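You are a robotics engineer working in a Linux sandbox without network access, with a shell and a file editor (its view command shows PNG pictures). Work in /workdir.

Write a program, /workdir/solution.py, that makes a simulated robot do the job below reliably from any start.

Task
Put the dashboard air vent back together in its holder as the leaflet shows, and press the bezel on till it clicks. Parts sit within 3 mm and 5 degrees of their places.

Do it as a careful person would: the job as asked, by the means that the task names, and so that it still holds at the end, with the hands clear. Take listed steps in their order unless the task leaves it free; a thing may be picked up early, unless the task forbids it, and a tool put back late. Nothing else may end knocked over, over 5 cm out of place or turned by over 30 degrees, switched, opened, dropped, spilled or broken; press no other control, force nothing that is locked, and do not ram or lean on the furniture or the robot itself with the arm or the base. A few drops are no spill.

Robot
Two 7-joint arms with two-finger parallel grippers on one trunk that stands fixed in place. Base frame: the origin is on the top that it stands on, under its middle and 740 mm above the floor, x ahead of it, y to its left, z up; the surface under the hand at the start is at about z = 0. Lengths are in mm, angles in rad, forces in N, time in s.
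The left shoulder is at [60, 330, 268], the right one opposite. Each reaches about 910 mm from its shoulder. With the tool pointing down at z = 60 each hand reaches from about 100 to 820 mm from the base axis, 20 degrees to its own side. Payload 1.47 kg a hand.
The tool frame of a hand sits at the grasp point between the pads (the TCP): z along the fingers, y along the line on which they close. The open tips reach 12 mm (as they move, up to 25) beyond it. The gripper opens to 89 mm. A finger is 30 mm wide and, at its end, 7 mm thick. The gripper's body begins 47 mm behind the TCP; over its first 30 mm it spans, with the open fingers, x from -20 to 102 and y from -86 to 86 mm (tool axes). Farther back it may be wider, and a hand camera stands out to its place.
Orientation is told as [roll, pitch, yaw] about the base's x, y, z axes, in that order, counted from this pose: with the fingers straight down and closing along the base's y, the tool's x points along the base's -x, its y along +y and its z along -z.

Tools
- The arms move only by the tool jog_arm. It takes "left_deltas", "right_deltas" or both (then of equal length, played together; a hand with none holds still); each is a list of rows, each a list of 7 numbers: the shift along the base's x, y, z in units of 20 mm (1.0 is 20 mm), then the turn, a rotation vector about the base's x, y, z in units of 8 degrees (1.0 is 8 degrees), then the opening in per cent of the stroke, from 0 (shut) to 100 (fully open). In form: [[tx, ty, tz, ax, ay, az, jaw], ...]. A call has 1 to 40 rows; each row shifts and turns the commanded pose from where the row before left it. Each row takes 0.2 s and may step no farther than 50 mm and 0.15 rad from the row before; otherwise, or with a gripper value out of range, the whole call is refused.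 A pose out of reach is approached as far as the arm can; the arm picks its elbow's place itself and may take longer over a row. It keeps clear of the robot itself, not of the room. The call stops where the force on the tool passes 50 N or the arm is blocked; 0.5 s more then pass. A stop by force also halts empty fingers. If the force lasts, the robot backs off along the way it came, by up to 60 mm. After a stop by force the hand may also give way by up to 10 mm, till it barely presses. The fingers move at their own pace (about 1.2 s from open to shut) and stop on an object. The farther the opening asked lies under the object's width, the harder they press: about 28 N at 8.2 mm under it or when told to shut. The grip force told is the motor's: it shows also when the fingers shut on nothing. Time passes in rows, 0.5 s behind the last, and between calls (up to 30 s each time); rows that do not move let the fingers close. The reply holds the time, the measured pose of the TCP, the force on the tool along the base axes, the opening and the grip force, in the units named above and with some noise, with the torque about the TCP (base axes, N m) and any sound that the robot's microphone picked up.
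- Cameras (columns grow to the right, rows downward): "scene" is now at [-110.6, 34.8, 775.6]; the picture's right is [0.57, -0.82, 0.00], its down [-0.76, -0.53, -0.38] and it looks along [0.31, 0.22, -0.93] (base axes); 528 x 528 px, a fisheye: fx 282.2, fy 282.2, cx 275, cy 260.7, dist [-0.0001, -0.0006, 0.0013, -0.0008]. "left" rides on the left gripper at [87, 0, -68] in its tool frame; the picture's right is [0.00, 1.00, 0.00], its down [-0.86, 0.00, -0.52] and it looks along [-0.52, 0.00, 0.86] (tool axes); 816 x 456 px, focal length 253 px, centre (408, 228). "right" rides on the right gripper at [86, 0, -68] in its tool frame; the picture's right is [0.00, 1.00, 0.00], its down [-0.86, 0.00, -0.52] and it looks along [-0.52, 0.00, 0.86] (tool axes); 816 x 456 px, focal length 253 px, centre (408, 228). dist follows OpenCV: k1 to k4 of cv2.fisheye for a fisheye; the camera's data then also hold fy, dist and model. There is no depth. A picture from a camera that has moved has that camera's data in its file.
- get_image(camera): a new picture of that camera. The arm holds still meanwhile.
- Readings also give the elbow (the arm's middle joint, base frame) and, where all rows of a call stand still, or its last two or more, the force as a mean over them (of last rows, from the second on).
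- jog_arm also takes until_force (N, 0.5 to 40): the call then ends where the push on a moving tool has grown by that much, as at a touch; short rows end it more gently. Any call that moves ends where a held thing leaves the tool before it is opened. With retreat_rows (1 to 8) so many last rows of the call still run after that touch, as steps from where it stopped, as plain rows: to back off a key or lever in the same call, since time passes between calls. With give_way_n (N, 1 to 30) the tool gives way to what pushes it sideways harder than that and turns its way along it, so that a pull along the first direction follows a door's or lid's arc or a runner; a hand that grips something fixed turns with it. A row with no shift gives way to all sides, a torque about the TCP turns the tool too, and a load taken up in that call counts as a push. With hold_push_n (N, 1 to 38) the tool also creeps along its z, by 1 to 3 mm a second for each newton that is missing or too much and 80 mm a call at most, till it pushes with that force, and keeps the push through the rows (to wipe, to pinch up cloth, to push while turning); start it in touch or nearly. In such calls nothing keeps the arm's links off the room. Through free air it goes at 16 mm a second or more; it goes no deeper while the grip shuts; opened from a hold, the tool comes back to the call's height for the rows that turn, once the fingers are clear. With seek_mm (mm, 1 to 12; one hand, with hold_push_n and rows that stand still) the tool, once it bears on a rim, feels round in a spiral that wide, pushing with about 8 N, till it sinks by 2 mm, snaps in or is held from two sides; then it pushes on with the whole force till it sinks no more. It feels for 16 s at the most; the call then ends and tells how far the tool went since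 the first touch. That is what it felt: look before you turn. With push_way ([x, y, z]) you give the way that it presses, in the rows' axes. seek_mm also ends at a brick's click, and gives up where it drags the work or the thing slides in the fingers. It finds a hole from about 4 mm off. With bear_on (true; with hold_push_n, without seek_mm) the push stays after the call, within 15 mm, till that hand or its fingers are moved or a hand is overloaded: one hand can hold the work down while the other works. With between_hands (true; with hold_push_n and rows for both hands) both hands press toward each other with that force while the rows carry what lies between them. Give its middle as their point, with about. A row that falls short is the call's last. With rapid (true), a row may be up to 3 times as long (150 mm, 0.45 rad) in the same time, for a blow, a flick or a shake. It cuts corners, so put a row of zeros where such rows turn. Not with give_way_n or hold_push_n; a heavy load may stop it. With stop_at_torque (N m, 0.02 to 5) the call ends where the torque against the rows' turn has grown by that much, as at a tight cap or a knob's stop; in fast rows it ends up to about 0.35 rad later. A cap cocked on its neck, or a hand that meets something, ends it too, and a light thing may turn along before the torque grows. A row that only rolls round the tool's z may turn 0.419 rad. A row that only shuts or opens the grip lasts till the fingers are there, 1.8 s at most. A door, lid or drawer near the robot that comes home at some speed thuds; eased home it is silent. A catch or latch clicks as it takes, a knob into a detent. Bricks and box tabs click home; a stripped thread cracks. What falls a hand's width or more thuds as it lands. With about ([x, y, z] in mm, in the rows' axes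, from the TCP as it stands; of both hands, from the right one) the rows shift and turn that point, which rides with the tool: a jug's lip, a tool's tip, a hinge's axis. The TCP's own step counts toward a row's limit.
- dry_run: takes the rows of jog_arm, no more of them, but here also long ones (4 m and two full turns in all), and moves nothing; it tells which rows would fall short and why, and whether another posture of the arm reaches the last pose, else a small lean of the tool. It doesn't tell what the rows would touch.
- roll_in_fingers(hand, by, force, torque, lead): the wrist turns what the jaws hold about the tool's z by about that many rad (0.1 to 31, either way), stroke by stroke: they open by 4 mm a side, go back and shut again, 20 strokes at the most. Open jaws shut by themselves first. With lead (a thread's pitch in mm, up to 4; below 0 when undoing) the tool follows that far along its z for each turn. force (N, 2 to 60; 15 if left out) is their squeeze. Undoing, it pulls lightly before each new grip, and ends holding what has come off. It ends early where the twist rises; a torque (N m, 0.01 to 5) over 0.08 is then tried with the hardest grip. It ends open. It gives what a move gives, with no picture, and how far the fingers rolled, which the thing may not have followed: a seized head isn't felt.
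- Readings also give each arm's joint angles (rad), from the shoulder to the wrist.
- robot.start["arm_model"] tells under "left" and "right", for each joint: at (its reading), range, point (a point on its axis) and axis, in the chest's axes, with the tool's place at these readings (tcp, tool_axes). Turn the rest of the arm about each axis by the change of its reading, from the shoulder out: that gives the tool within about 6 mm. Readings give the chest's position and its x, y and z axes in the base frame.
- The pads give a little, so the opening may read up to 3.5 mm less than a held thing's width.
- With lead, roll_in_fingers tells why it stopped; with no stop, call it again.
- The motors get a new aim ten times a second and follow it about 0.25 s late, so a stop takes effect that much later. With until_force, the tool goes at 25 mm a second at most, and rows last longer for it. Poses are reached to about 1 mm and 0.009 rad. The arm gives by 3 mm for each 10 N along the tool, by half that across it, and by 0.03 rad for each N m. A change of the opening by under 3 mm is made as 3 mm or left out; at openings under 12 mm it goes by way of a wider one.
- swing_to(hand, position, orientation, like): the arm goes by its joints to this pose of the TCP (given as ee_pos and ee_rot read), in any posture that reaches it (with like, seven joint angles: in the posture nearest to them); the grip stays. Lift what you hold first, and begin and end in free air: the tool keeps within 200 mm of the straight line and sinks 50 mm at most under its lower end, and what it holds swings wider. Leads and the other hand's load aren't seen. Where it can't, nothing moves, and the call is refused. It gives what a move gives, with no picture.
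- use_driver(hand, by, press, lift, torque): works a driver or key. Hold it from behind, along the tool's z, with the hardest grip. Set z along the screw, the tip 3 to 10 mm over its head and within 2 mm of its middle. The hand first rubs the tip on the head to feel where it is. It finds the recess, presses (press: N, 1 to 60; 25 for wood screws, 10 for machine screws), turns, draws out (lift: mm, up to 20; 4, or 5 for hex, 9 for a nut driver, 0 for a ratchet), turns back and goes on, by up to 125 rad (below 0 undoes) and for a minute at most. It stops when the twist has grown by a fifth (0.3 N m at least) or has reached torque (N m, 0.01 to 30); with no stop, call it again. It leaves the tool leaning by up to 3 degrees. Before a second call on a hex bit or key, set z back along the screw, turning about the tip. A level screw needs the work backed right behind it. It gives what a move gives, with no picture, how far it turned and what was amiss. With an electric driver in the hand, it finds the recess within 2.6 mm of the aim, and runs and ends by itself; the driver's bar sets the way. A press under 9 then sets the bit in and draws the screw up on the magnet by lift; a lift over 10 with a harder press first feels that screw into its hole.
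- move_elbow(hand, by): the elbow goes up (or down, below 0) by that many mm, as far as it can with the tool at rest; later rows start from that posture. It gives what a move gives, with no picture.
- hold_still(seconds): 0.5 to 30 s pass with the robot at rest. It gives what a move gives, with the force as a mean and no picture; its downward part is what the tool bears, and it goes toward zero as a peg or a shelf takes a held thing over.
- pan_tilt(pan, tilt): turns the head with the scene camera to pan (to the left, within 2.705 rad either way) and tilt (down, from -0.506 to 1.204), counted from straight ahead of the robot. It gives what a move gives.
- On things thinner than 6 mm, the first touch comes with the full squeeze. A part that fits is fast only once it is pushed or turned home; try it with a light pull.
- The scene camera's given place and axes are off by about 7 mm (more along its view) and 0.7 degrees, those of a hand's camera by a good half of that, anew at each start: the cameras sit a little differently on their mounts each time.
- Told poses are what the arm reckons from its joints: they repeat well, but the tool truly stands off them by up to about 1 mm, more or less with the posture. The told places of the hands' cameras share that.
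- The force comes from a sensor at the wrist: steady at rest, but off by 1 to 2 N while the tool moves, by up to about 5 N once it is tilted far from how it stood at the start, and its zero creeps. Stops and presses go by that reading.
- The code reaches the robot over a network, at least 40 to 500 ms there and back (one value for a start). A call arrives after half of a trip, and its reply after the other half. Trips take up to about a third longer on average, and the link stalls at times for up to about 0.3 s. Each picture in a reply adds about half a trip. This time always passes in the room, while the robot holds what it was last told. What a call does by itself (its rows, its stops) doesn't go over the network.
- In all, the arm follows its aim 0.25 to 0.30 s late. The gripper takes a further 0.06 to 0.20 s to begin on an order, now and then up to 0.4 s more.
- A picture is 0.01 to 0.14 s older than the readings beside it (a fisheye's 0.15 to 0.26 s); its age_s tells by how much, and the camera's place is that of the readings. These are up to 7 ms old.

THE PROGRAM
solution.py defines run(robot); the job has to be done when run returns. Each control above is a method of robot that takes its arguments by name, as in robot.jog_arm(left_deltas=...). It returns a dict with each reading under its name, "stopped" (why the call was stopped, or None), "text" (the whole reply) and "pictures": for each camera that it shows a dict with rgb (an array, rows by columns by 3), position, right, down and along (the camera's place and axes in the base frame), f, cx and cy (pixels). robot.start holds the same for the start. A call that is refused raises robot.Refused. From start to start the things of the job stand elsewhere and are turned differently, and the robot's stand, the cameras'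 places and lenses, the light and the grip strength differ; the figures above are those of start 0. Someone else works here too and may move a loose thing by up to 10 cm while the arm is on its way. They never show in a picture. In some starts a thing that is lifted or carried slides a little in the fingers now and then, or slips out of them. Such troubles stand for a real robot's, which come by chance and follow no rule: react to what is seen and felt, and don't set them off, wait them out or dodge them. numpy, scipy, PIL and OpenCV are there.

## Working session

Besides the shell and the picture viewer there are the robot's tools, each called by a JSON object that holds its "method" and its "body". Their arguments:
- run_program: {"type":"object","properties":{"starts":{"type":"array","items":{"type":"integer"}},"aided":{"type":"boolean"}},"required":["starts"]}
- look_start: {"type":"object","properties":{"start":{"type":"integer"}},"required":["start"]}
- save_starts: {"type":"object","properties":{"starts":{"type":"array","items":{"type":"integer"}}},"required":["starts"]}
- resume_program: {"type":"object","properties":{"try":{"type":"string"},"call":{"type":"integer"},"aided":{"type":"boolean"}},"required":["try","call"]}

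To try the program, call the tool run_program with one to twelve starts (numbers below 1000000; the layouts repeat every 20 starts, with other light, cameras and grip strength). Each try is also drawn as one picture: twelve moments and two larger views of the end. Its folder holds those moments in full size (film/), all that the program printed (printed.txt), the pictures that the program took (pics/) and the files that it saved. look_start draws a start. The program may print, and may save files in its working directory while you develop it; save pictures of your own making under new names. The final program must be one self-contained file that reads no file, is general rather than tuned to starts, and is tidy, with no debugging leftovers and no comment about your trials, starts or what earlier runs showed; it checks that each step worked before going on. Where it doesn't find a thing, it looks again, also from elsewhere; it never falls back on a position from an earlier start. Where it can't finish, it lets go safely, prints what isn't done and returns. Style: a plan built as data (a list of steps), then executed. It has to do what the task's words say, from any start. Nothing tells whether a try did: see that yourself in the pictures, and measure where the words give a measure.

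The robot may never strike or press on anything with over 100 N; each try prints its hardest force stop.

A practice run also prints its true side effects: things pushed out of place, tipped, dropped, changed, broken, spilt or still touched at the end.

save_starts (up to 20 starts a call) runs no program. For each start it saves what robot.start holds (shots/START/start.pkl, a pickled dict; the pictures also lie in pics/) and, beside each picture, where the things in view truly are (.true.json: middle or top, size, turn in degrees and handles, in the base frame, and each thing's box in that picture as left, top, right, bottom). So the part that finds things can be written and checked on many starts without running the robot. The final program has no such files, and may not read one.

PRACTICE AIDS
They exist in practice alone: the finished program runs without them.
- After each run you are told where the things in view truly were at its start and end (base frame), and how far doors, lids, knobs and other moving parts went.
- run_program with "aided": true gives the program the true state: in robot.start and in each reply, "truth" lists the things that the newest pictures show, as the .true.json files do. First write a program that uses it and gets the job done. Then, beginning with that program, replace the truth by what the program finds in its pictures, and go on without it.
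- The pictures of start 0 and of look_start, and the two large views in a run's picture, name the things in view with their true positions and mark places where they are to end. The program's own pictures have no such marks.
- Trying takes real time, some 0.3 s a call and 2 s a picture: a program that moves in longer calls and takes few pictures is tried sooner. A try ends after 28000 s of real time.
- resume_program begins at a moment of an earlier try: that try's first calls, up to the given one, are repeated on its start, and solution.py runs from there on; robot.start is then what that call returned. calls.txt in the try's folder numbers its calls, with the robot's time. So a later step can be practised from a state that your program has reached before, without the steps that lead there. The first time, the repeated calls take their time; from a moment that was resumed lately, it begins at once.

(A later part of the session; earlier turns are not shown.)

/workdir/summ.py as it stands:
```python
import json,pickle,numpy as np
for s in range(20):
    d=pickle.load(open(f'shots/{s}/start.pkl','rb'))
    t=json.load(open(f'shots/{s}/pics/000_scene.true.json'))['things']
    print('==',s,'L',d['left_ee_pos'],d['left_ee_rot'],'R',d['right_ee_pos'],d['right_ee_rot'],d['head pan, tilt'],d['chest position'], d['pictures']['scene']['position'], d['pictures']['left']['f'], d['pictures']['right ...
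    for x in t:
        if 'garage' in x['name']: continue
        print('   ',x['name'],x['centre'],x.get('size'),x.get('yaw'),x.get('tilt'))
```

View /workdir/pics/m1.png

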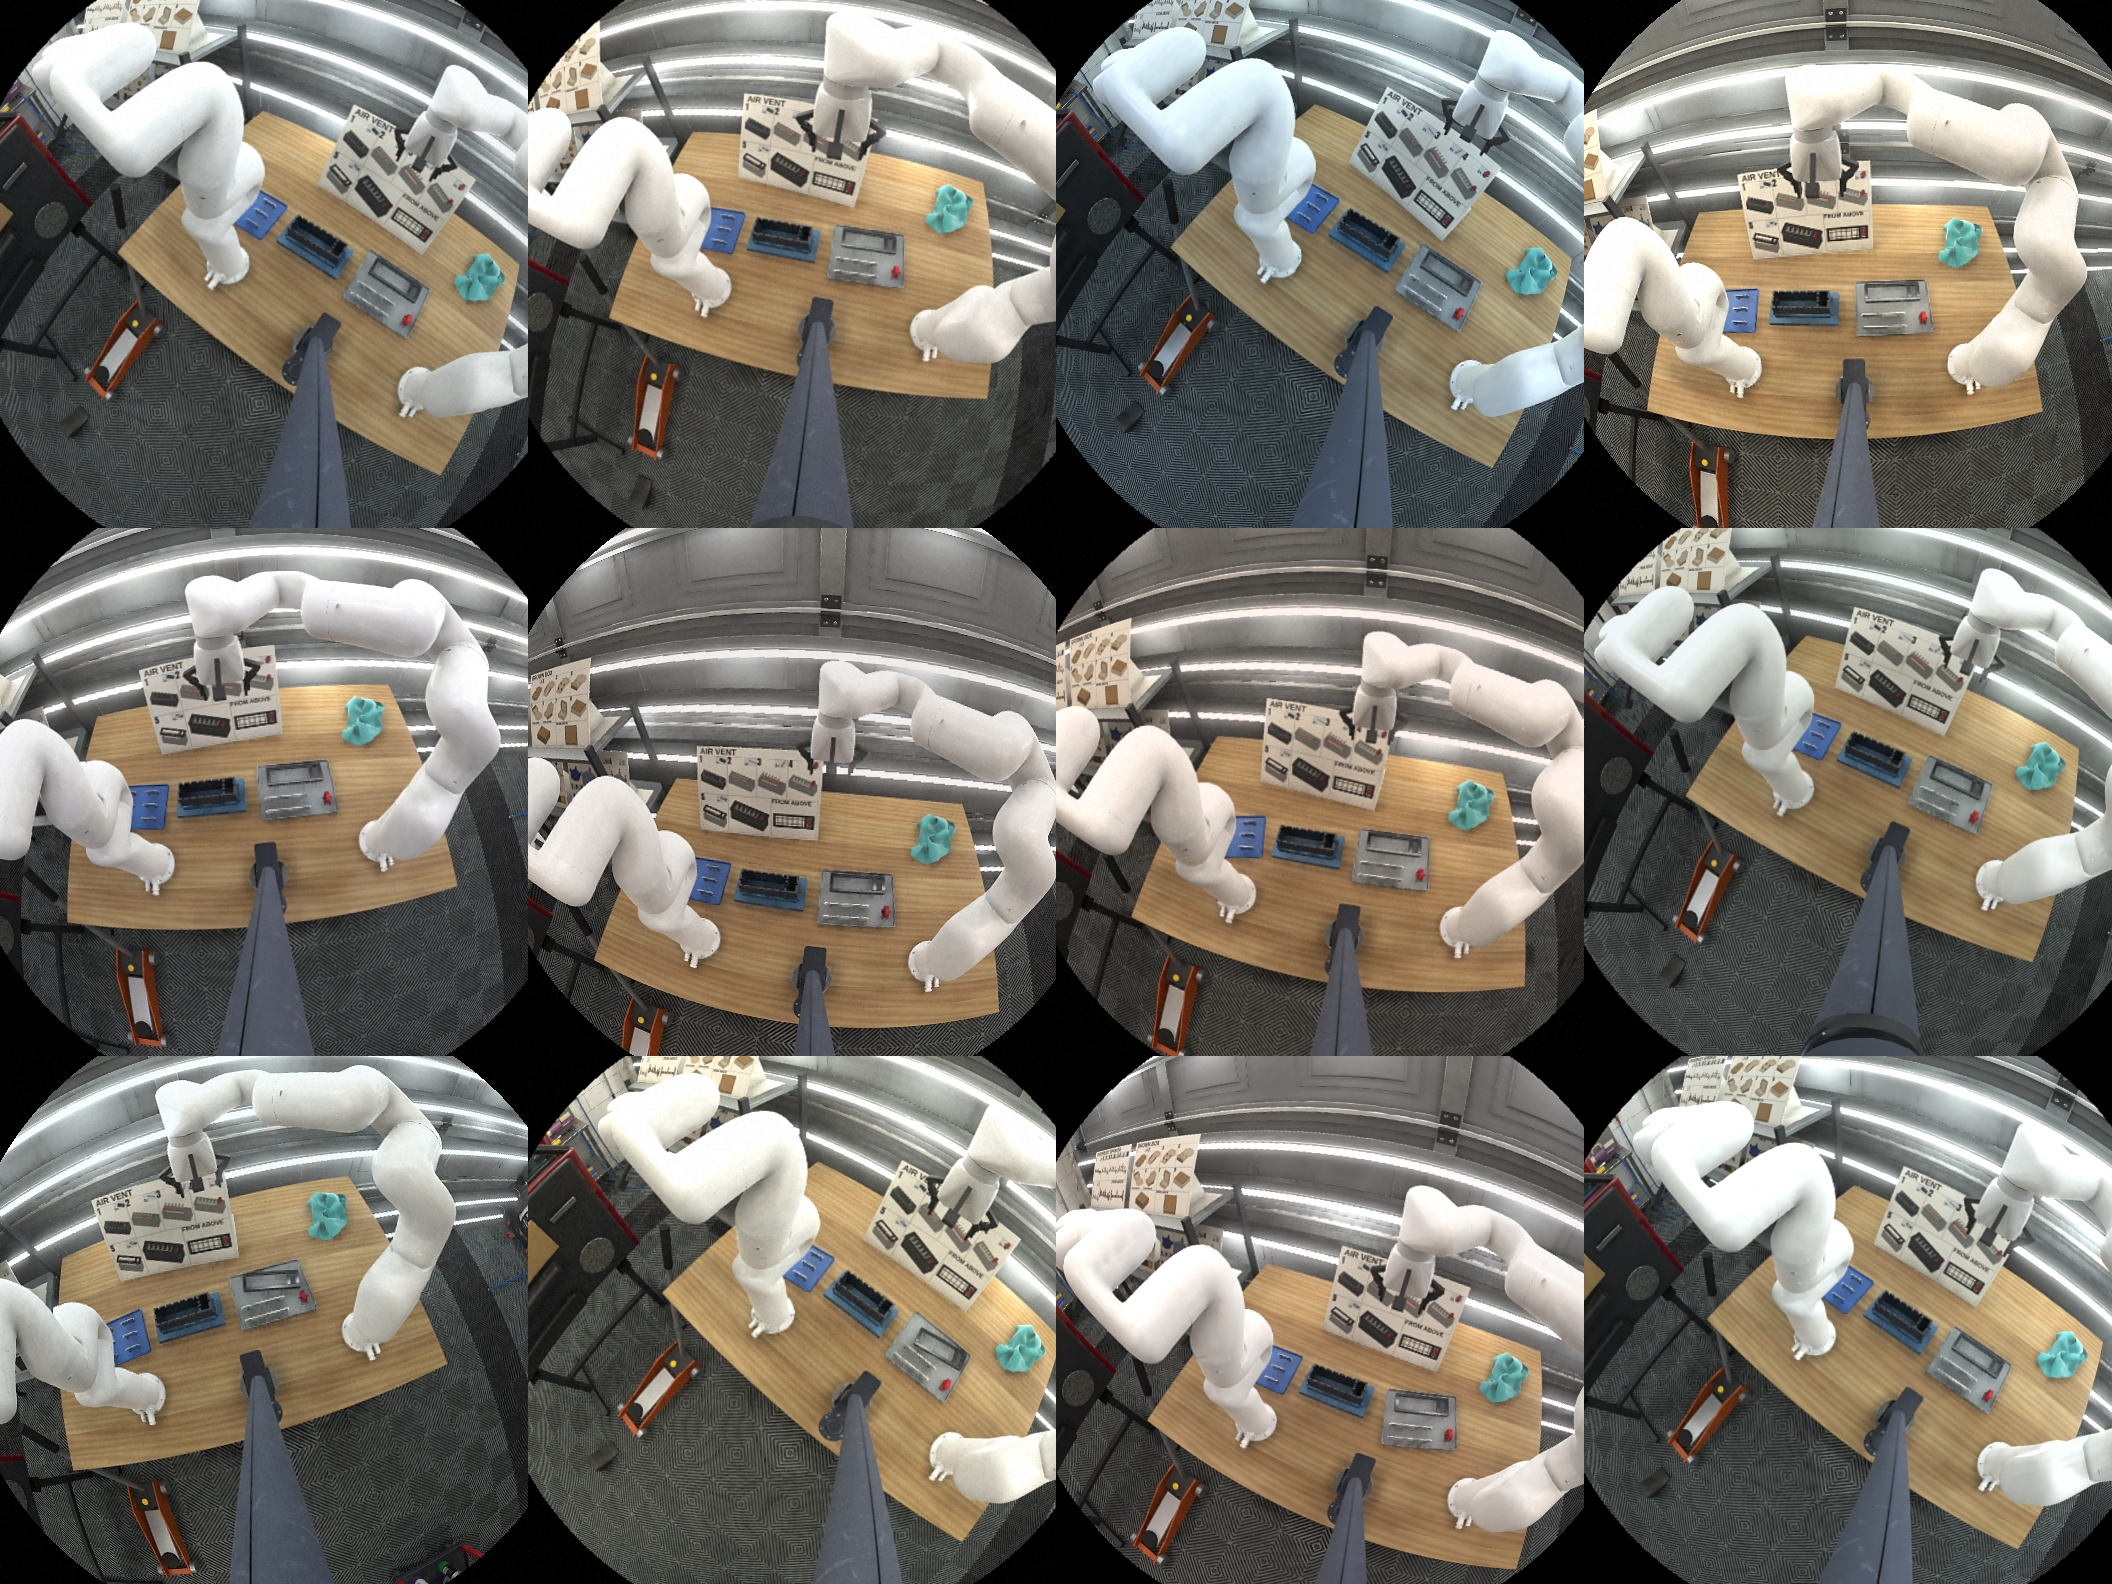

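```bash
cd /workdir; python3 summ.py | tail -150 | awk '/==/{print; n=0; next} /slat/{n++; if(n==1||n==6)print; next} /leaflet|housing|bezel|tray|wheel/{print}' | cut -c1-150
```

```text
== 10 L [69.3, 730.5, 355.5] [0.002, -0.002, 0.0] R [388.9, 46.9, 321.6] [0.002, 0.0, -0.002] [0.407, 0.874] [-0.1, -0.3, 268.0] [-84.6  32.5 797.7] 2
    silver slat [198.0, 432.0, 15.0] [52.0, 4.0, 22.0] -89.0 0
    silver slat [290.0, 350.0, 15.0] [52.0, 4.0, 22.0] -89.0 0
    red thumb wheel [229.0, -215.0, 22.0] [30.0, 35.0, 36.0] -77.0 5
    black bezel [300.0, -113.0, 11.0] [172.0, 60.0, 14.0] -77.0 0
    air vent leaflet [539.0, 74.0, 133.0] [420.0, 193.0, 265.0] -92.0 0
    vent housing [250.0, 150.0, 51.0] [166.0, 54.0, 62.0] -90.0 0
    grey parts tray [255.0, -123.0, 7.0] [230.0, 180.0, 13.0] -77.0 0
== 11 L [68.7, 730.3, 347.7] [0.0, 0.0, 0.0] R [389.0, 49.1, 347.6] [0.0, -0.002, -0.001] [0.649, 1.117] [0.0, -0.1, 268.0] [-107.8   39.7  779.7] 252
    silver slat [202.0, 435.0, 15.0] [52.0, 4.0, 22.0] -91.0 0
    silver slat [290.0, 349.0, 15.0] [52.0, 4.0, 22.0] -91.0 0
    red thumb wheel [210.0, -192.0, 22.0] [30.0, 35.0, 36.0] -90.0 5
    black bezel [302.0, -107.0, 11.0] [172.0, 60.0, 14.0] -90.0 0
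    air vent leaflet [548.0, 187.0, 133.0] [420.0, 193.0, 265.0] -90.0 0
    vent housing [250.0, 150.0, 51.0] [166.0, 54.0, 62.0] -90.0 0
    grey parts tray [256.0, -108.0, 7.0] [230.0, 180.0, 13.0] -90.0 0
== 12 L [68.6, 730.4, 386.4] [0.0, 0.0, 0.0] R [391.3, 23.3, 366.4] [0.0, 0.0, -0.002] [0.719, 1.201] [-0.0, 0.1, 268.1] [-115.7   38.8  774.5] 252.6 
    silver slat [205.0, 432.0, 15.0] [52.0, 4.0, 22.0] -90.0 0
    silver slat [295.0, 348.0, 15.0] [52.0, 4.0, 22.0] -90.0 0
    red thumb wheel [209.0, -194.0, 22.0] [30.0, 35.0, 36.0] -90.0 5
    black bezel [301.0, -110.0, 11.0] [172.0, 60.0, 14.0] -90.0 0
    vent housing [250.0, 150.0, 51.0] [166.0, 54.0, 62.0] -90.0 0
    air vent leaflet [535.0, 250.0, 133.0] [420.0, 193.0, 265.0] -89.0 0
    grey parts tray [255.0, -110.0, 7.0] [230.0, 180.0, 13.0] -90.0 0
== 13 L [67.9, 730.1, 293.8] [0.0, 0.002, 0.0] R [318.5, 34.5, 377.6] [0.0, 0.0, -0.002] [0.414, 0.752] [0.1, 0.0, 268.2] [-78.8  35.8 808.1] 252.6 25
    silver slat [205.0, 432.0, 15.0] [52.0, 4.0, 22.0] -90.0 0
    silver slat [295.0, 348.0, 15.0] [52.0, 4.0, 22.0] -90.0 0
    red thumb wheel [209.0, -194.0, 22.0] [30.0, 35.0, 36.0] -90.0 5
    black bezel [301.0, -110.0, 11.0] [172.0, 60.0, 14.0] -90.0 0
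    vent housing [250.0, 150.0, 51.0] [166.0, 54.0, 62.0] -90.0 0
    air vent leaflet [537.0, 125.0, 133.0] [420.0, 193.0, 265.0] -98.0 0
    grey parts tray [255.0, -110.0, 7.0] [230.0, 180.0, 13.0] -90.0 0
== 14 L [67.9, 730.5, 283.9] [0.0, 0.0, 0.002] R [315.8, 55.7, 390.1] [0.0, 0.0, 0.0] [0.682, 1.201] [0.1, 0.1, 267.9] [-114.3   37.1  774.6] 252.6 25
    silver slat [205.0, 432.0, 15.0] [52.0, 4.0, 22.0] -90.0 0
    silver slat [295.0, 348.0, 15.0] [52.0, 4.0, 22.0] -90.0 0
    red thumb wheel [209.0, -194.0, 22.0] [30.0, 35.0, 36.0] -90.0 5
    black bezel [301.0, -110.0, 11.0] [172.0, 60.0, 14.0] -90.0 0
    vent housing [250.0, 150.0, 51.0] [166.0, 54.0, 62.0] -90.0 0
    air vent leaflet [539.0, 28.0, 133.0] [420.0, 193.0, 265.0] -92.0 0
    grey parts tray [255.0, -110.0, 7.0] [230.0, 180.0, 13.0] -90.0 0
== 15 L [68.2, 730.2, 382.5] [0.0, 0.0, 0.0] R [314.7, 59.8, 390.4] [0.0, 0.0, 0.0] [0.358, 0.949] [-0.0, 0.1, 268.0] [-87.4  27.1 791.7] 252.6 252.6
    silver slat [202.0, 538.0, 15.0] [52.0, 4.0, 22.0] -94.0 0
    silver slat [285.0, 448.0, 15.0] [52.0, 4.0, 22.0] -94.0 0
    red thumb wheel [209.0, -94.0, 22.0] [30.0, 35.0, 36.0] -90.0 5
    black bezel [301.0, -10.0, 11.0] [172.0, 60.0, 14.0] -90.0 0
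    vent housing [250.0, 250.0, 51.0] [166.0, 54.0, 62.0] -90.0 0
    grey parts tray [255.0, -10.0, 7.0] [230.0, 180.0, 13.0] -90.0 0
    air vent leaflet [561.0, 270.0, 133.0] [420.0, 193.0, 265.0] -92.0 0
== 16 L [68.0, 730.4, 364.8] [-0.002, 0.0, 0.0] R [391.4, 4.2, 379.4] [-0.002, 0.0, 0.0] [0.972, 1.033] [0.0, -0.0, 268.1] [-119.6   59.3  785.5] 252.
    silver slat [155.0, 532.0, 15.0] [52.0, 4.0, 22.0] -90.0 0
    silver slat [245.0, 448.0, 15.0] [52.0, 4.0, 22.0] -90.0 0
    red thumb wheel [204.0, -118.0, 22.0] [30.0, 35.0, 36.0] -67.0 5
    black bezel [256.0, -5.0, 11.0] [172.0, 60.0, 14.0] -67.0 0
    air vent leaflet [512.0, 170.0, 133.0] [420.0, 193.0, 265.0] -87.0 0
    grey parts tray [214.0, -23.0, 7.0] [230.0, 180.0, 13.0] -67.0 0
    vent housing [200.0, 250.0, 51.0] [166.0, 54.0, 62.0] -90.0 0
== 17 L [68.7, 730.4, 358.1] [0.0, 0.0, 0.0] R [384.7, 72.3, 357.2] [0.0, 0.0, 0.0] [0.309, 0.942] [-0.2, -0.2, 267.8] [-85.7  23.7 792.3] 252.6 252.6
    silver slat [208.0, 439.0, 15.0] [52.0, 4.0, 22.0] -101.0 0
    silver slat [280.0, 339.0, 15.0] [52.0, 4.0, 22.0] -101.0 0
    red thumb wheel [209.0, -194.0, 22.0] [30.0, 35.0, 36.0] -90.0 5
    black bezel [301.0, -110.0, 11.0] [172.0, 60.0, 14.0] -90.0 0
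    air vent leaflet [550.0, 95.0, 133.0] [420.0, 193.0, 265.0] -86.0 0
    vent housing [250.0, 150.0, 51.0] [166.0, 54.0, 62.0] -90.0 0
    grey parts tray [255.0, -110.0, 7.0] [230.0, 180.0, 13.0] -90.0 0
== 18 L [68.7, 730.3, 337.9] [0.0, 0.0, 0.0] R [390.6, 23.5, 368.5] [-0.002, 0.0, 0.0] [0.405, 1.133] [-0.1, -0.1, 268.2] [-100.9   25.4  778.7] 252.6
    silver slat [205.0, 432.0, 15.0] [52.0, 4.0, 22.0] -90.0 0
    silver slat [295.0, 348.0, 15.0] [52.0, 4.0, 22.0] -90.0 0
    red thumb wheel [209.0, -194.0, 22.0] [30.0, 35.0, 36.0] -90.0 5
    black bezel [301.0, -110.0, 11.0] [172.0, 60.0, 14.0] -90.0 0
    air vent leaflet [550.0, 151.0, 133.0] [420.0, 193.0, 265.0] -84.0 0
    vent housing [250.0, 150.0, 51.0] [166.0, 54.0, 62.0] -90.0 0
    grey parts tray [255.0, -110.0, 7.0] [230.0, 180.0, 13.0] -90.0 0
== 19 L [68.7, 730.6, 316.5] [-0.002, 0.0, 0.0] R [388.3, 53.0, 349.8] [0.0, 0.0, 0.0] [1.1, 1.201] [-0.1, -0.0, 268.0] [-133.3   52.4  774.5] 252.6 2
    silver slat [149.0, 543.0, 15.0] [52.0, 4.0, 22.0] -95.0 0
    silver slat [233.0, 452.0, 15.0] [52.0, 4.0, 22.0] -95.0 0
    red thumb wheel [159.0, -94.0, 22.0] [30.0, 35.0, 36.0] -90.0 5
    black bezel [251.0, -10.0, 11.0] [172.0, 60.0, 14.0] -90.0 0
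    air vent leaflet [485.0, 321.0, 133.0] [420.0, 193.0, 265.0] -81.0 0
    grey parts tray [205.0, -10.0, 7.0] [230.0, 180.0, 13.0] -90.0 0
    vent housing [200.0, 250.0, 51.0] [166.0, 54.0, 62.0] -90.0 0
    blue parts tray [191.0, 497.0, 6.0] [190.0, 150.0, 12.0] -95.0 0
```

{"method": "look_start", "body": {"start": 8}}

```text
time_s: 0.0
left_ee_pos: [68.5, 730.8, 285.6]
left_ee_rot: [0.0, 0.0, 0.0]
left_wrist_force: [-0.1, 0.0, 0.1]
left_torque: [0.0, -0.01, 0.0]
left_width: 88.7
left_finger_force: 0.2
left_joint angles: [-1.497, -0.262, -0.047, 2.147, -0.012, 1.257, 1.602]
left_elbow: [56.0, 305.0, 565.0]
right_ee_pos: [463.1, 10.2, 295.2]
right_ee_rot: [0.0, -0.002, 0.0]
right_wrist_force: [-0.1, 0.1, 0.0]
right_torque: [-0.01, -0.01, 0.0]
right_width: 88.7
right_finger_force: 0.1
right_joint angles: [0.531, 0.169, 0.188, 1.646, -0.033, 1.33, -2.417]
right_elbow: [140.9, -271.0, 547.9]
chest position: [-0.1, -0.1, 268.0]
chest axes: [[1.0, -0.0004, 0.0], [0.0004, 1.0, 0.0], [0.0, 0.0, 1.0]]
head pan, tilt: [-0.295, 1.201]
pictures: runs/002_start8/pics/000_scene.png, runs/002_start8/pics/000_right.png, runs/002_start8/pics/000_left.png
```

```bash
cd /workdir; cat > lib0.py <<'E'
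import numpy as np, math, pickle
from scipy.spatial.transform import Rotation as Rot
R0=np.diag([-1.,1.,-1.])
def rmat(rpy): return Rot.from_euler('xyz',rpy).as_matrix()
class Arm:
    def __init__(s,robot,hand):
        s.r=robot; s.h=hand; s.last=robot.start; s.jaw=100
    def pos(s): return np.array(s.last[s.h+'_ee_pos'],float)
    def rot(s): return np.array(s.last[s.h+'_ee_rot'],float)
    def rows(s,p,rpy,step=40,jaw=None):
        if jaw is not None: s.jaw=jaw
        d=np.array(p,float)-s.pos()
        rv=Rot.from_matrix(rmat(rpy)@rmat(s.rot()).T).as_rotvec()
        n=max(1,math.ceil(np.linalg.norm(d)/step),math.ceil(np.linalg.norm(rv)/0.14))
        return [list(map(float,[*(d/n/20),*(np.degrees(rv)/n/8),s.jaw]))]*n
    def move(s,p,rpy,step=40,jaw=None,**k):
        rows=s.rows(p,rpy,step,jaw)
        s.last=s.r.jog_arm(**{s.h+'_deltas':rows},**k)
        L=s.last
        print(s.h,'to',np.round(p,1),np.round(rpy,3),'->',L[s.h+'_ee_pos'],L[s.h+'_ee_rot'],'F',L[s.h+'_wrist_force'],'w',L[s.h+'_width'],L['stopped'],list(L.get('pictures',{}).keys()),'t',L['time_s'])
        return L
E
cat lib0.py > solution.py; cat >> solution.py <<'E'
def run(robot):
    A=Arm(robot,'right'); B=Arm(robot,'left')
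    r=A.move([380,50,300],[0,0,0]); print(r['text']); print(r.keys())
    def shot(a):
        r=robot.get_image(camera=a.h); print('img',r.keys(), r['time_s']); 
    for p in ([340,50,150],[410,150,190],[410,50,190],[410,-50,190],[380,-50,80],[380,50,90],[380,150,130]):
        A.move(p,[0,-0.68,0]); shot(A)
    A.move([330,150,200],[0,0,0]); shot(A)
    A.move([290,150,140],[0,0,0]); shot(A)
    A.move([290,100,110],[0,0,0]); shot(A)
    A.move([290,-100,140],[0,0,0]); shot(A)
    A.move([230,-100,70],[0,0,0]); shot(A)
    A.move([230,-190,70],[0,0,0]); shot(A)
    A.move([320,-110,70],[0,0,0]); shot(A)
E
```

```text
(no output)
```

{"method": "run_program", "body": {"starts": [0], "aided": true}}

```text
start 0: the program crashed; ended at 3 s after 3 calls; force stops 0; side effects: none; picture: runs/003_start0/film.png
truly, at the start (base frame, mm): silver slat middle [205.0, 432.0, 15.0], turned -90.0 degrees; silver slat middle [250.0, 432.0, 15.0], turned -90.0 degrees; silver slat middle [295.0, 432.0, 15.0], turned -90.0 degrees; silver slat middle [205.0, 348.0, 15.0], turned -90.0 degrees; silver slat middle [250.0, 348.0, 15.0], turned -90.0 degrees; silver slat middle [295.0, 348.0, 15.0], turned -90.0 degrees; white vane middle [187.0, -76.0, 15.0], turned -90.0 degrees; white vane middle [227.0, -76.0, 15.0], turned -90.0 degrees; red thumb wheel middle [209.0, -194.0, 22.0], turned -90.0 degrees; black bezel middle [301.0, -110.0, 11.0], turned -90.0 degrees; air vent leaflet middle [544.0, 52.0, 133.0], turned -93.0 degrees; vent housing middle [250.0, 150.0, 51.0], turned -90.0 degrees; vent holder middle [250.0, 150.0, 19.0], turned -90.0 degrees; grey parts tray middle [255.0, -110.0, 7.0], turned -90.0 degrees; garage door section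 middle [826.0, 39.0, 427.0], turned to -0.0 degrees (shut 0.0, open 95.0)
truly, at the end (base frame, mm): silver slat middle [205.0, 432.0, 15.0], turned -90.0 degrees; silver slat middle [250.0, 432.0, 15.0], turned -90.0 degrees; silver slat middle [295.0, 432.0, 15.0], turned -90.0 degrees; silver slat middle [205.0, 348.0, 15.0], turned -90.0 degrees; silver slat middle [250.0, 348.0, 15.0], turned -90.0 degrees; silver slat middle [295.0, 348.0, 15.0], turned -90.0 degrees; white vane middle [187.0, -76.0, 15.0], turned -90.0 degrees; white vane middle [227.0, -76.0, 15.0], turned -90.0 degrees; red thumb wheel middle [209.0, -194.0, 22.0], turned -90.0 degrees; black bezel middle [301.0, -110.0, 11.0], turned -90.0 degrees; vent housing middle [250.0, 150.0, 51.0], turned -90.0 degrees; vent holder middle [250.0, 150.0, 19.0], turned -90.0 degrees; air vent leaflet middle [544.0, 52.0, 133.0], turned -93.0 degrees; grey parts tray middle [255.0, -110.0, 7.0], turned -90.0 degrees; blue parts tray middle [250.0, 390.0, 6.0], turned -90.0 degrees
truly, parts that move: garage door section turns from 0 (shut) to 95 (open) degrees: -0 at the start, -0 to -0 on the way, -0 at the end
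right to [380  50 300] [0 0 0] -> [379.6, 49.2, 299.9] [0.0, -0.002, -0.002] F [-0.1, -0.6, 0.2] w 88.7 None [] t 1.2
time_s: 1.2
left_ee_pos: [68.3, 730.7, 351.7]
left_ee_rot: [0.002, 0.0, 0.0]
left_wrist_force: [-0.1, 0.0, 0.2]
left_torque: [0.0, -0.01, 0.0]
left_width: 88.7
left_finger_force: 0.1
left_joint angles: [-1.51, -0.262, -0.035, 1.958, -0.009, 1.443, 1.6]
left_elbow: [57.1, 305.1, 565.1]
right_ee_pos: [379.6, 49.2, 299.9]
right_ee_rot: [0.0, -0.002, -0.002]
right_wrist_force: [-0.1, -0.6, 0.2]
right_torque: [0.09, 0.0, 0.0]
right_width: 88.7
right_finger_force: 0.0
right_joint angles: [0.585, 0.059, 0.295, 1.768, -0.019, 1.316, -2.255]
right_elbow: [108.2, -280.1, 558.0]
right joints allow a turn about the tool's z of: [5.236, -0.698]
chest position: [0.1, 0.0, 268.1]
chest axes: [[1.0, 0.0, 0.0], [0.0, 1.0, 0.0], [0.0, 0.0, 1.0]]
head pan, tilt: [0.613, 1.182]
dict_keys(['stopped', 'text', 'time_s', 'left_ee_pos', 'left_ee_rot', 'left_wrist_force', 'left_torque', 'left_width', 'left_finger_force', 'left_joint angles', 'left_elbow', 'right_ee_pos', 'right_ee_rot', 'right_wrist_force', 'right_torque', 'right_width', 'right_finger_force', 'right_joint angles', 'right_elbow', "right joints allow a turn about the tool's z of", 'chest position', 'chest axes', 'head pan, tilt', 'truth', 'pictures'])
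right to [340  50 150] [ 0.   -0.68  0.  ] -> [340.4, 51.0, 150.6] [-0.002, -0.679, 0.002] F [-0.1, 0.1, -0.3] w 88.7 None [] t 2.8
Traceback (most recent call last):
  File "solution.py", line 28, in run
    A.move(p,[0,-0.68,0]); shot(A)
                           ~~~~^^^
  File "solution.py", line 26, in shot
    r=robot.get_image(camera=a.h); print('img',r.keys(), r['time_s']);
                                                         ~^^^^^^^^^^
KeyError: 'time_s'
```

```bash
cd /workdir; sed -i "s/print('img',r.keys(), r\['time_s'\]); /print('img',r.keys(), r['text'])/" solution.py; ls runs/003_start0 runs/003_start0/*; cat runs/003_start0/calls.txt
```

```text
runs/003_start0/calls.txt
runs/003_start0/film.png
runs/003_start0/printed.txt
runs/003_start0/solution.py

runs/003_start0:
calls.txt
film
film.png
pics
printed.txt
solution.py

runs/003_start0/film:
00_0s.png
01_0s.png
02_0s.png
03_0s.png
04_0s.png
05_0s.png
06_3s.png
07_3s.png
08_3s.png
09_3s.png
10_3s.png
11_3s.png

runs/003_start0/pics:
000_left.json
000_left.png
000_right.json
000_right.png
000_scene.json
000_scene.png
003_right.json
003_right.png
1 1.2 s jog_arm
2 2.8 s jog_arm
3 2.9 s get_image
```

{"method": "run_program", "body": {"starts": [0], "aided": true}}

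```text
start 0: the program ran to its end; ended at 22 s after 29 calls; force stops 0; side effects: none; picture: runs/004_start0/film.png
truly, at the start (base frame, mm): silver slat middle [205.0, 432.0, 15.0], turned -90.0 degrees; silver slat middle [250.0, 432.0, 15.0], turned -90.0 degrees; silver slat middle [295.0, 432.0, 15.0], turned -90.0 degrees; silver slat middle [205.0, 348.0, 15.0], turned -90.0 degrees; silver slat middle [250.0, 348.0, 15.0], turned -90.0 degrees; silver slat middle [295.0, 348.0, 15.0], turned -90.0 degrees; white vane middle [187.0, -76.0, 15.0], turned -90.0 degrees; white vane middle [227.0, -76.0, 15.0], turned -90.0 degrees; red thumb wheel middle [209.0, -194.0, 22.0], turned -90.0 degrees; black bezel middle [301.0, -110.0, 11.0], turned -90.0 degrees; air vent leaflet middle [544.0, 52.0, 133.0], turned -93.0 degrees; vent housing middle [250.0, 150.0, 51.0], turned -90.0 degrees; vent holder middle [250.0, 150.0, 19.0], turned -90.0 degrees; grey parts tray middle [255.0, -110.0, 7.0], turned -90.0 degrees; garage door section middle [826.0, 39.0, 427.0], turned to -0.0 degrees (shut 0.0, open 95.0)
truly, at the end (base frame, mm): silver slat middle [205.0, 432.0, 15.0], turned -90.0 degrees; silver slat middle [250.0, 432.0, 15.0], turned -90.0 degrees; silver slat middle [295.0, 432.0, 15.0], turned -90.0 degrees; silver slat middle [205.0, 348.0, 15.0], turned -90.0 degrees; silver slat middle [250.0, 348.0, 15.0], turned -90.0 degrees; silver slat middle [295.0, 348.0, 15.0], turned -90.0 degrees; white vane middle [187.0, -76.0, 15.0], turned -90.0 degrees; white vane middle [227.0, -76.0, 15.0], turned -90.0 degrees; red thumb wheel middle [209.0, -194.0, 22.0], turned -90.0 degrees; black bezel middle [301.0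, -110.0, 11.0], turned -90.0 degrees; grey parts tray middle [255.0, -110.0, 7.0], turned -90.0 degrees; vent housing middle [250.0, 150.0, 51.0], turned -90.0 degrees; air vent leaflet middle [544.0, 52.0, 133.0], turned -93.0 degrees; vent holder middle [250.0, 150.0, 19.0], turned -90.0 degrees; teal towel middle [503.0, -395.0, 20.0], its own corners [[523.0, -391.0, 1.0], [573.0, -454.0, 1.0], [517.0, -434.0, 51.0], [436.0, -300.0, 1.0]], 29% lying open
truly, parts that move: garage door section turns from 0 (shut) to 95 (open) degrees: -0 at the start, -0 to -0 on the way, -0 at the end
.7, 190.4] [-0.007, -0.681, 0.0] F [-0.2, 0.3, 0.1] w 88.7 None [] t 4.3
img dict_keys(['stopped', 'text', 'taken', 'truth', 'pictures']) taken
right to [410  50 190] [ 0.   -0.68  0.  ] -> [409.7, 49.0, 189.4] [-0.003, -0.683, -0.002] F [0.1, -0.1, -0.1] w 88.7 None [] t 5.9
img dict_keys(['stopped', 'text', 'taken', 'truth', 'pictures']) taken
right to [410 -50 190] [ 0.   -0.68  0.  ] -> [410.3, -50.0, 189.6] [0.007, -0.677, 0.002] F [-0.1, 0.6, -0.1] w 88.7 None [] t 7.2
img dict_keys(['stopped', 'text', 'taken', 'truth', 'pictures']) taken
right to [380 -50  80] [ 0.   -0.68  0.  ] -> [380.2, -48.6, 80.8] [-0.004, -0.682, -0.002] F [0.0, -0.2, 0.0] w 88.7 None [] t 8.6
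img dict_keys(['stopped', 'text', 'taken', 'truth', 'pictures']) taken
right to [380  50  90] [ 0.   -0.68  0.  ] -> [379.5, 49.2, 89.9] [-0.001, -0.675, 0.002] F [-0.2, -0.2, 0.0] w 88.7 None [] t 9.9
img dict_keys(['stopped', 'text', 'taken', 'truth', 'pictures']) taken
right to [380 150 130] [ 0.   -0.68  0.  ] -> [380.0, 149.8, 130.5] [-0.001, -0.675, 0.002] F [0.2, 0.1, -0.2] w 88.7 None [] t 11.2
img dict_keys(['stopped', 'text', 'taken', 'truth', 'pictures']) taken
right to [330 150 200] [0 0 0] -> [330.3, 149.2, 200.1] [0.002, -0.007, 0.003] F [0.0, 0.5, -0.1] w 88.7 None [] t 13.1
img dict_keys(['stopped', 'text', 'taken', 'truth', 'pictures']) taken
right to [290 150 140] [0 0 0] -> [289.3, 150.5, 139.1] [-0.002, -0.002, 0.0] F [-0.7, -0.1, -0.1] w 88.7 None [] t 14.2
img dict_keys(['stopped', 'text', 'taken', 'truth', 'pictures']) taken
right to [290 100 110] [0 0 0] -> [290.2, 99.6, 110.6] [0.0, 0.0, 0.002] F [-0.4, 0.5, 0.5] w 88.7 None [] t 15.4
img dict_keys(['stopped', 'text', 'taken', 'truth', 'pictures']) taken
right to [ 290 -100  140] [0 0 0] -> [289.7, -99.6, 139.6] [0.004, 0.002, -0.007] F [-0.3, 0.2, -0.3] w 88.7 None [] t 17.5
img dict_keys(['stopped', 'text', 'taken', 'truth', 'pictures']) taken
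right to [ 230 -100   70] [0 0 0] -> [230.8, -99.8, 70.7] [-0.007, -0.004, 0.002] F [0.1, -0.1, 0.4] w 88.7 None [] t 18.8
img dict_keys(['stopped', 'text', 'taken', 'truth', 'pictures']) taken
right to [ 230 -190   70] [0 0 0] -> [229.5, -190.5, 69.5] [0.005, 0.003, 0.002] F [0.0, 0.3, -0.1] w 88.7 None [] t 20.1
img dict_keys(['stopped', 'text', 'taken', 'truth', 'pictures']) taken
right to [ 320 -110   70] [0 0 0] -> [320.3, -109.2, 69.8] [0.0, 0.005, 0.002] F [0.1, 0.3, 0.1] w 88.7 None [] t 21.6
img dict_keys(['stopped', 'text', 'taken', 'truth', 'pictures']) taken
```

```bash
cd /workdir; ls runs/004_start0/pics; cat > mont.py <<'E'
import sys
from PIL import Image
# usage: mont.py out cols scale rot files...
out=sys.argv[1]; cols=int(sys.argv[2]); sc=float(sys.argv[3]); rot=int(sys.argv[4]); fs=sys.argv[5:]
ims=[Image.open(f).convert('RGB') for f in fs]
ims=[i.rotate(rot,expand=True) if rot else i for i in ims]
ims=[i.resize((int(i.width*sc),int(i.height*sc)),Image.LANCZOS) for i in ims]
w=max(i.width for i in ims);h=max(i.height for i in ims)
W=Image.new('RGB',(w*cols,h*((len(ims)+cols-1)//cols)))
for k,i in enumerate(ims): W.paste(i,((k%cols)*w,(k//cols)*h))
W.save(out)
E
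cd runs/004_start0/pics; python3 ../../../mont.py /workdir/pics/m.png 2 1.2 180 003_right.png 005_right.png 007_right.png 009_right.png 011_right.png 013_right.png 015_right.png 017_right.png
```

```text
000_left.json
000_left.png
000_right.json
000_right.png
000_scene.json
000_scene.png
003_right.json
003_right.png
005_right.json
005_right.png
008_right.json
008_right.png
010_right.json
010_right.png
012_right.json
012_right.png
014_right.json
014_right.png
017_right.json
017_right.png
019_right.json
019_right.png
021_right.json
021_right.png
023_right.json
023_right.png
026_right.json
026_right.png
028_right.json
028_right.png
030_right.json
030_right.png
032_right.json
032_right.pngTraceback (most recent call last):
  File "/workdir/runs/004_start0/pics/../../../mont.py", line 5, in <module>
    ims=[Image.open(f).convert('RGB') for f in fs]
         ~~~~~~~~~~^^^
    fp = builtins.open(filename, "rb")
FileNotFoundError: [Errno 2] No such file or directory: '007_right.png'
```

View /workdir/pics/m.png

```text
The path /workdir/pics/m.png does not exist. Please provide a valid path.
```

```bash
cd /workdir/runs/004_start0/pics; python3 ../../../mont.py /workdir/pics/m.png 2 1.2 180 $(ls *_right.png | sed -n 2,9p)
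```

```text
(no output)
```

View /workdir/pics/m.png

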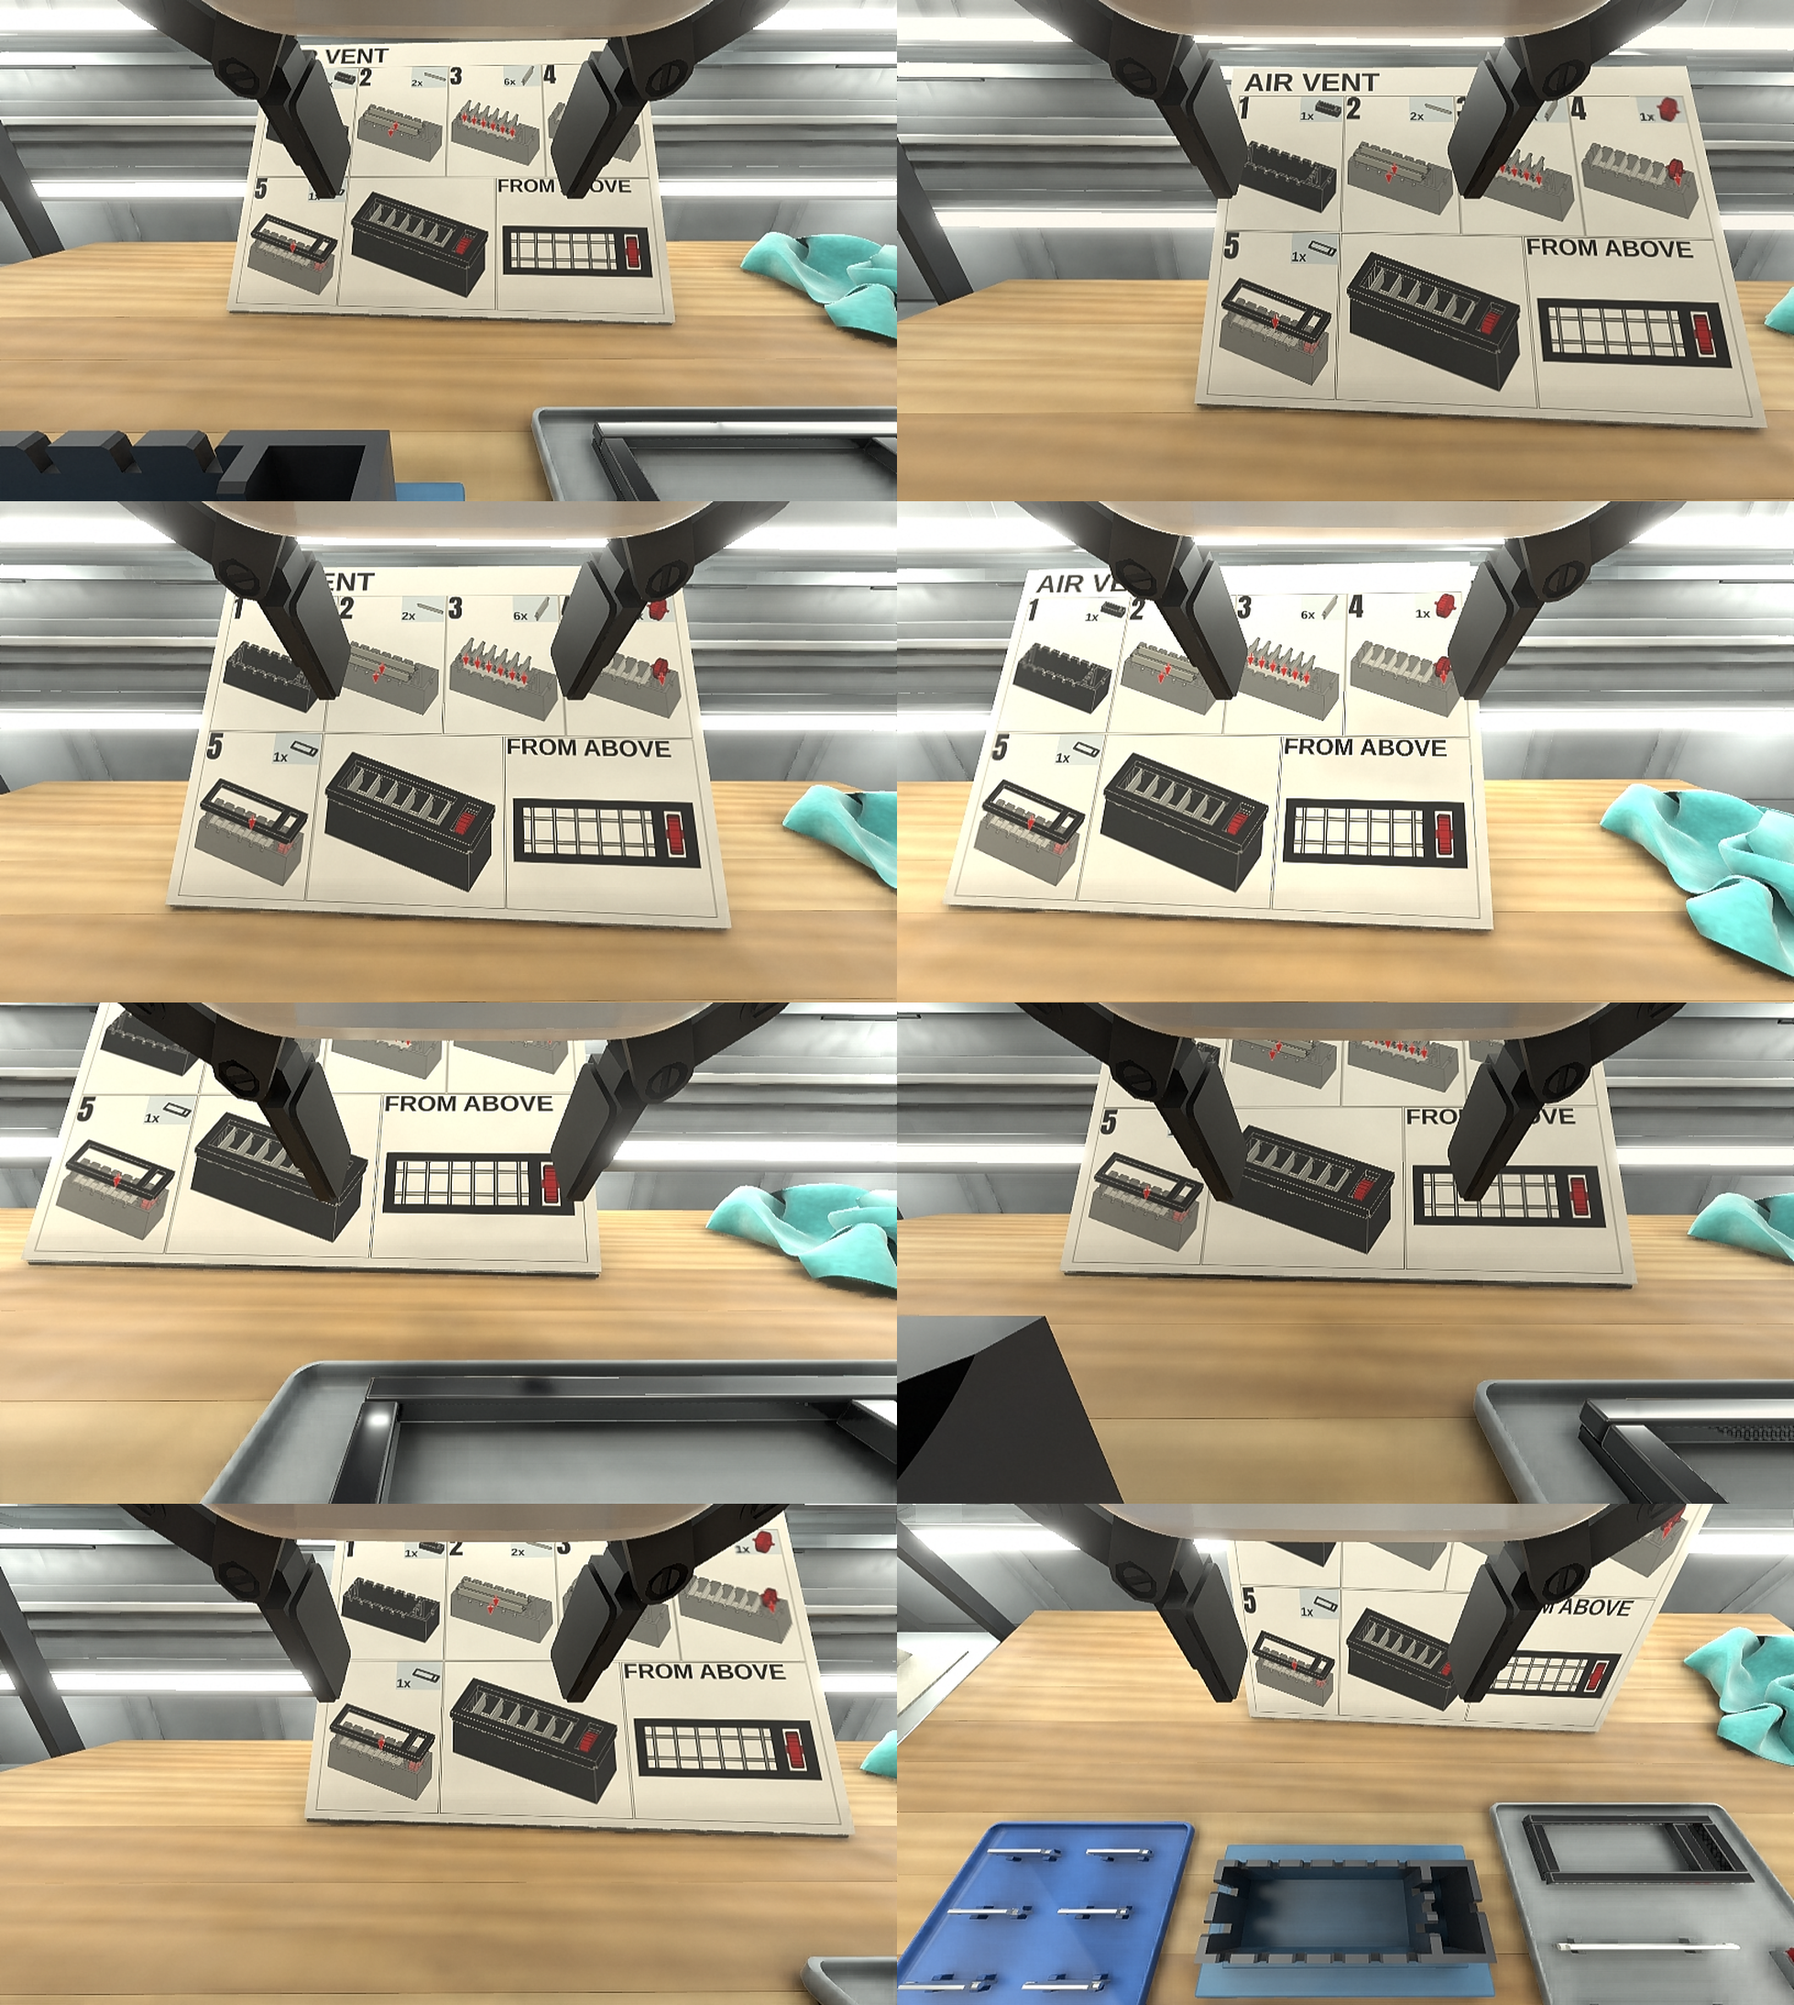

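```bash
cd /workdir/runs/004_start0/pics; python3 ../../../mont.py /workdir/pics/m.png 2 1.2 180 $(ls *_right.png | sed -n 10,15p); python3 -c "
from PIL import Image
a=Image.open('010_right.png').rotate(180).crop((30,60,560,400)).resize((1855,1190),Image.LANCZOS); a.save('/workdir/pics/leaf.png')"
```

```text
(no output)
```

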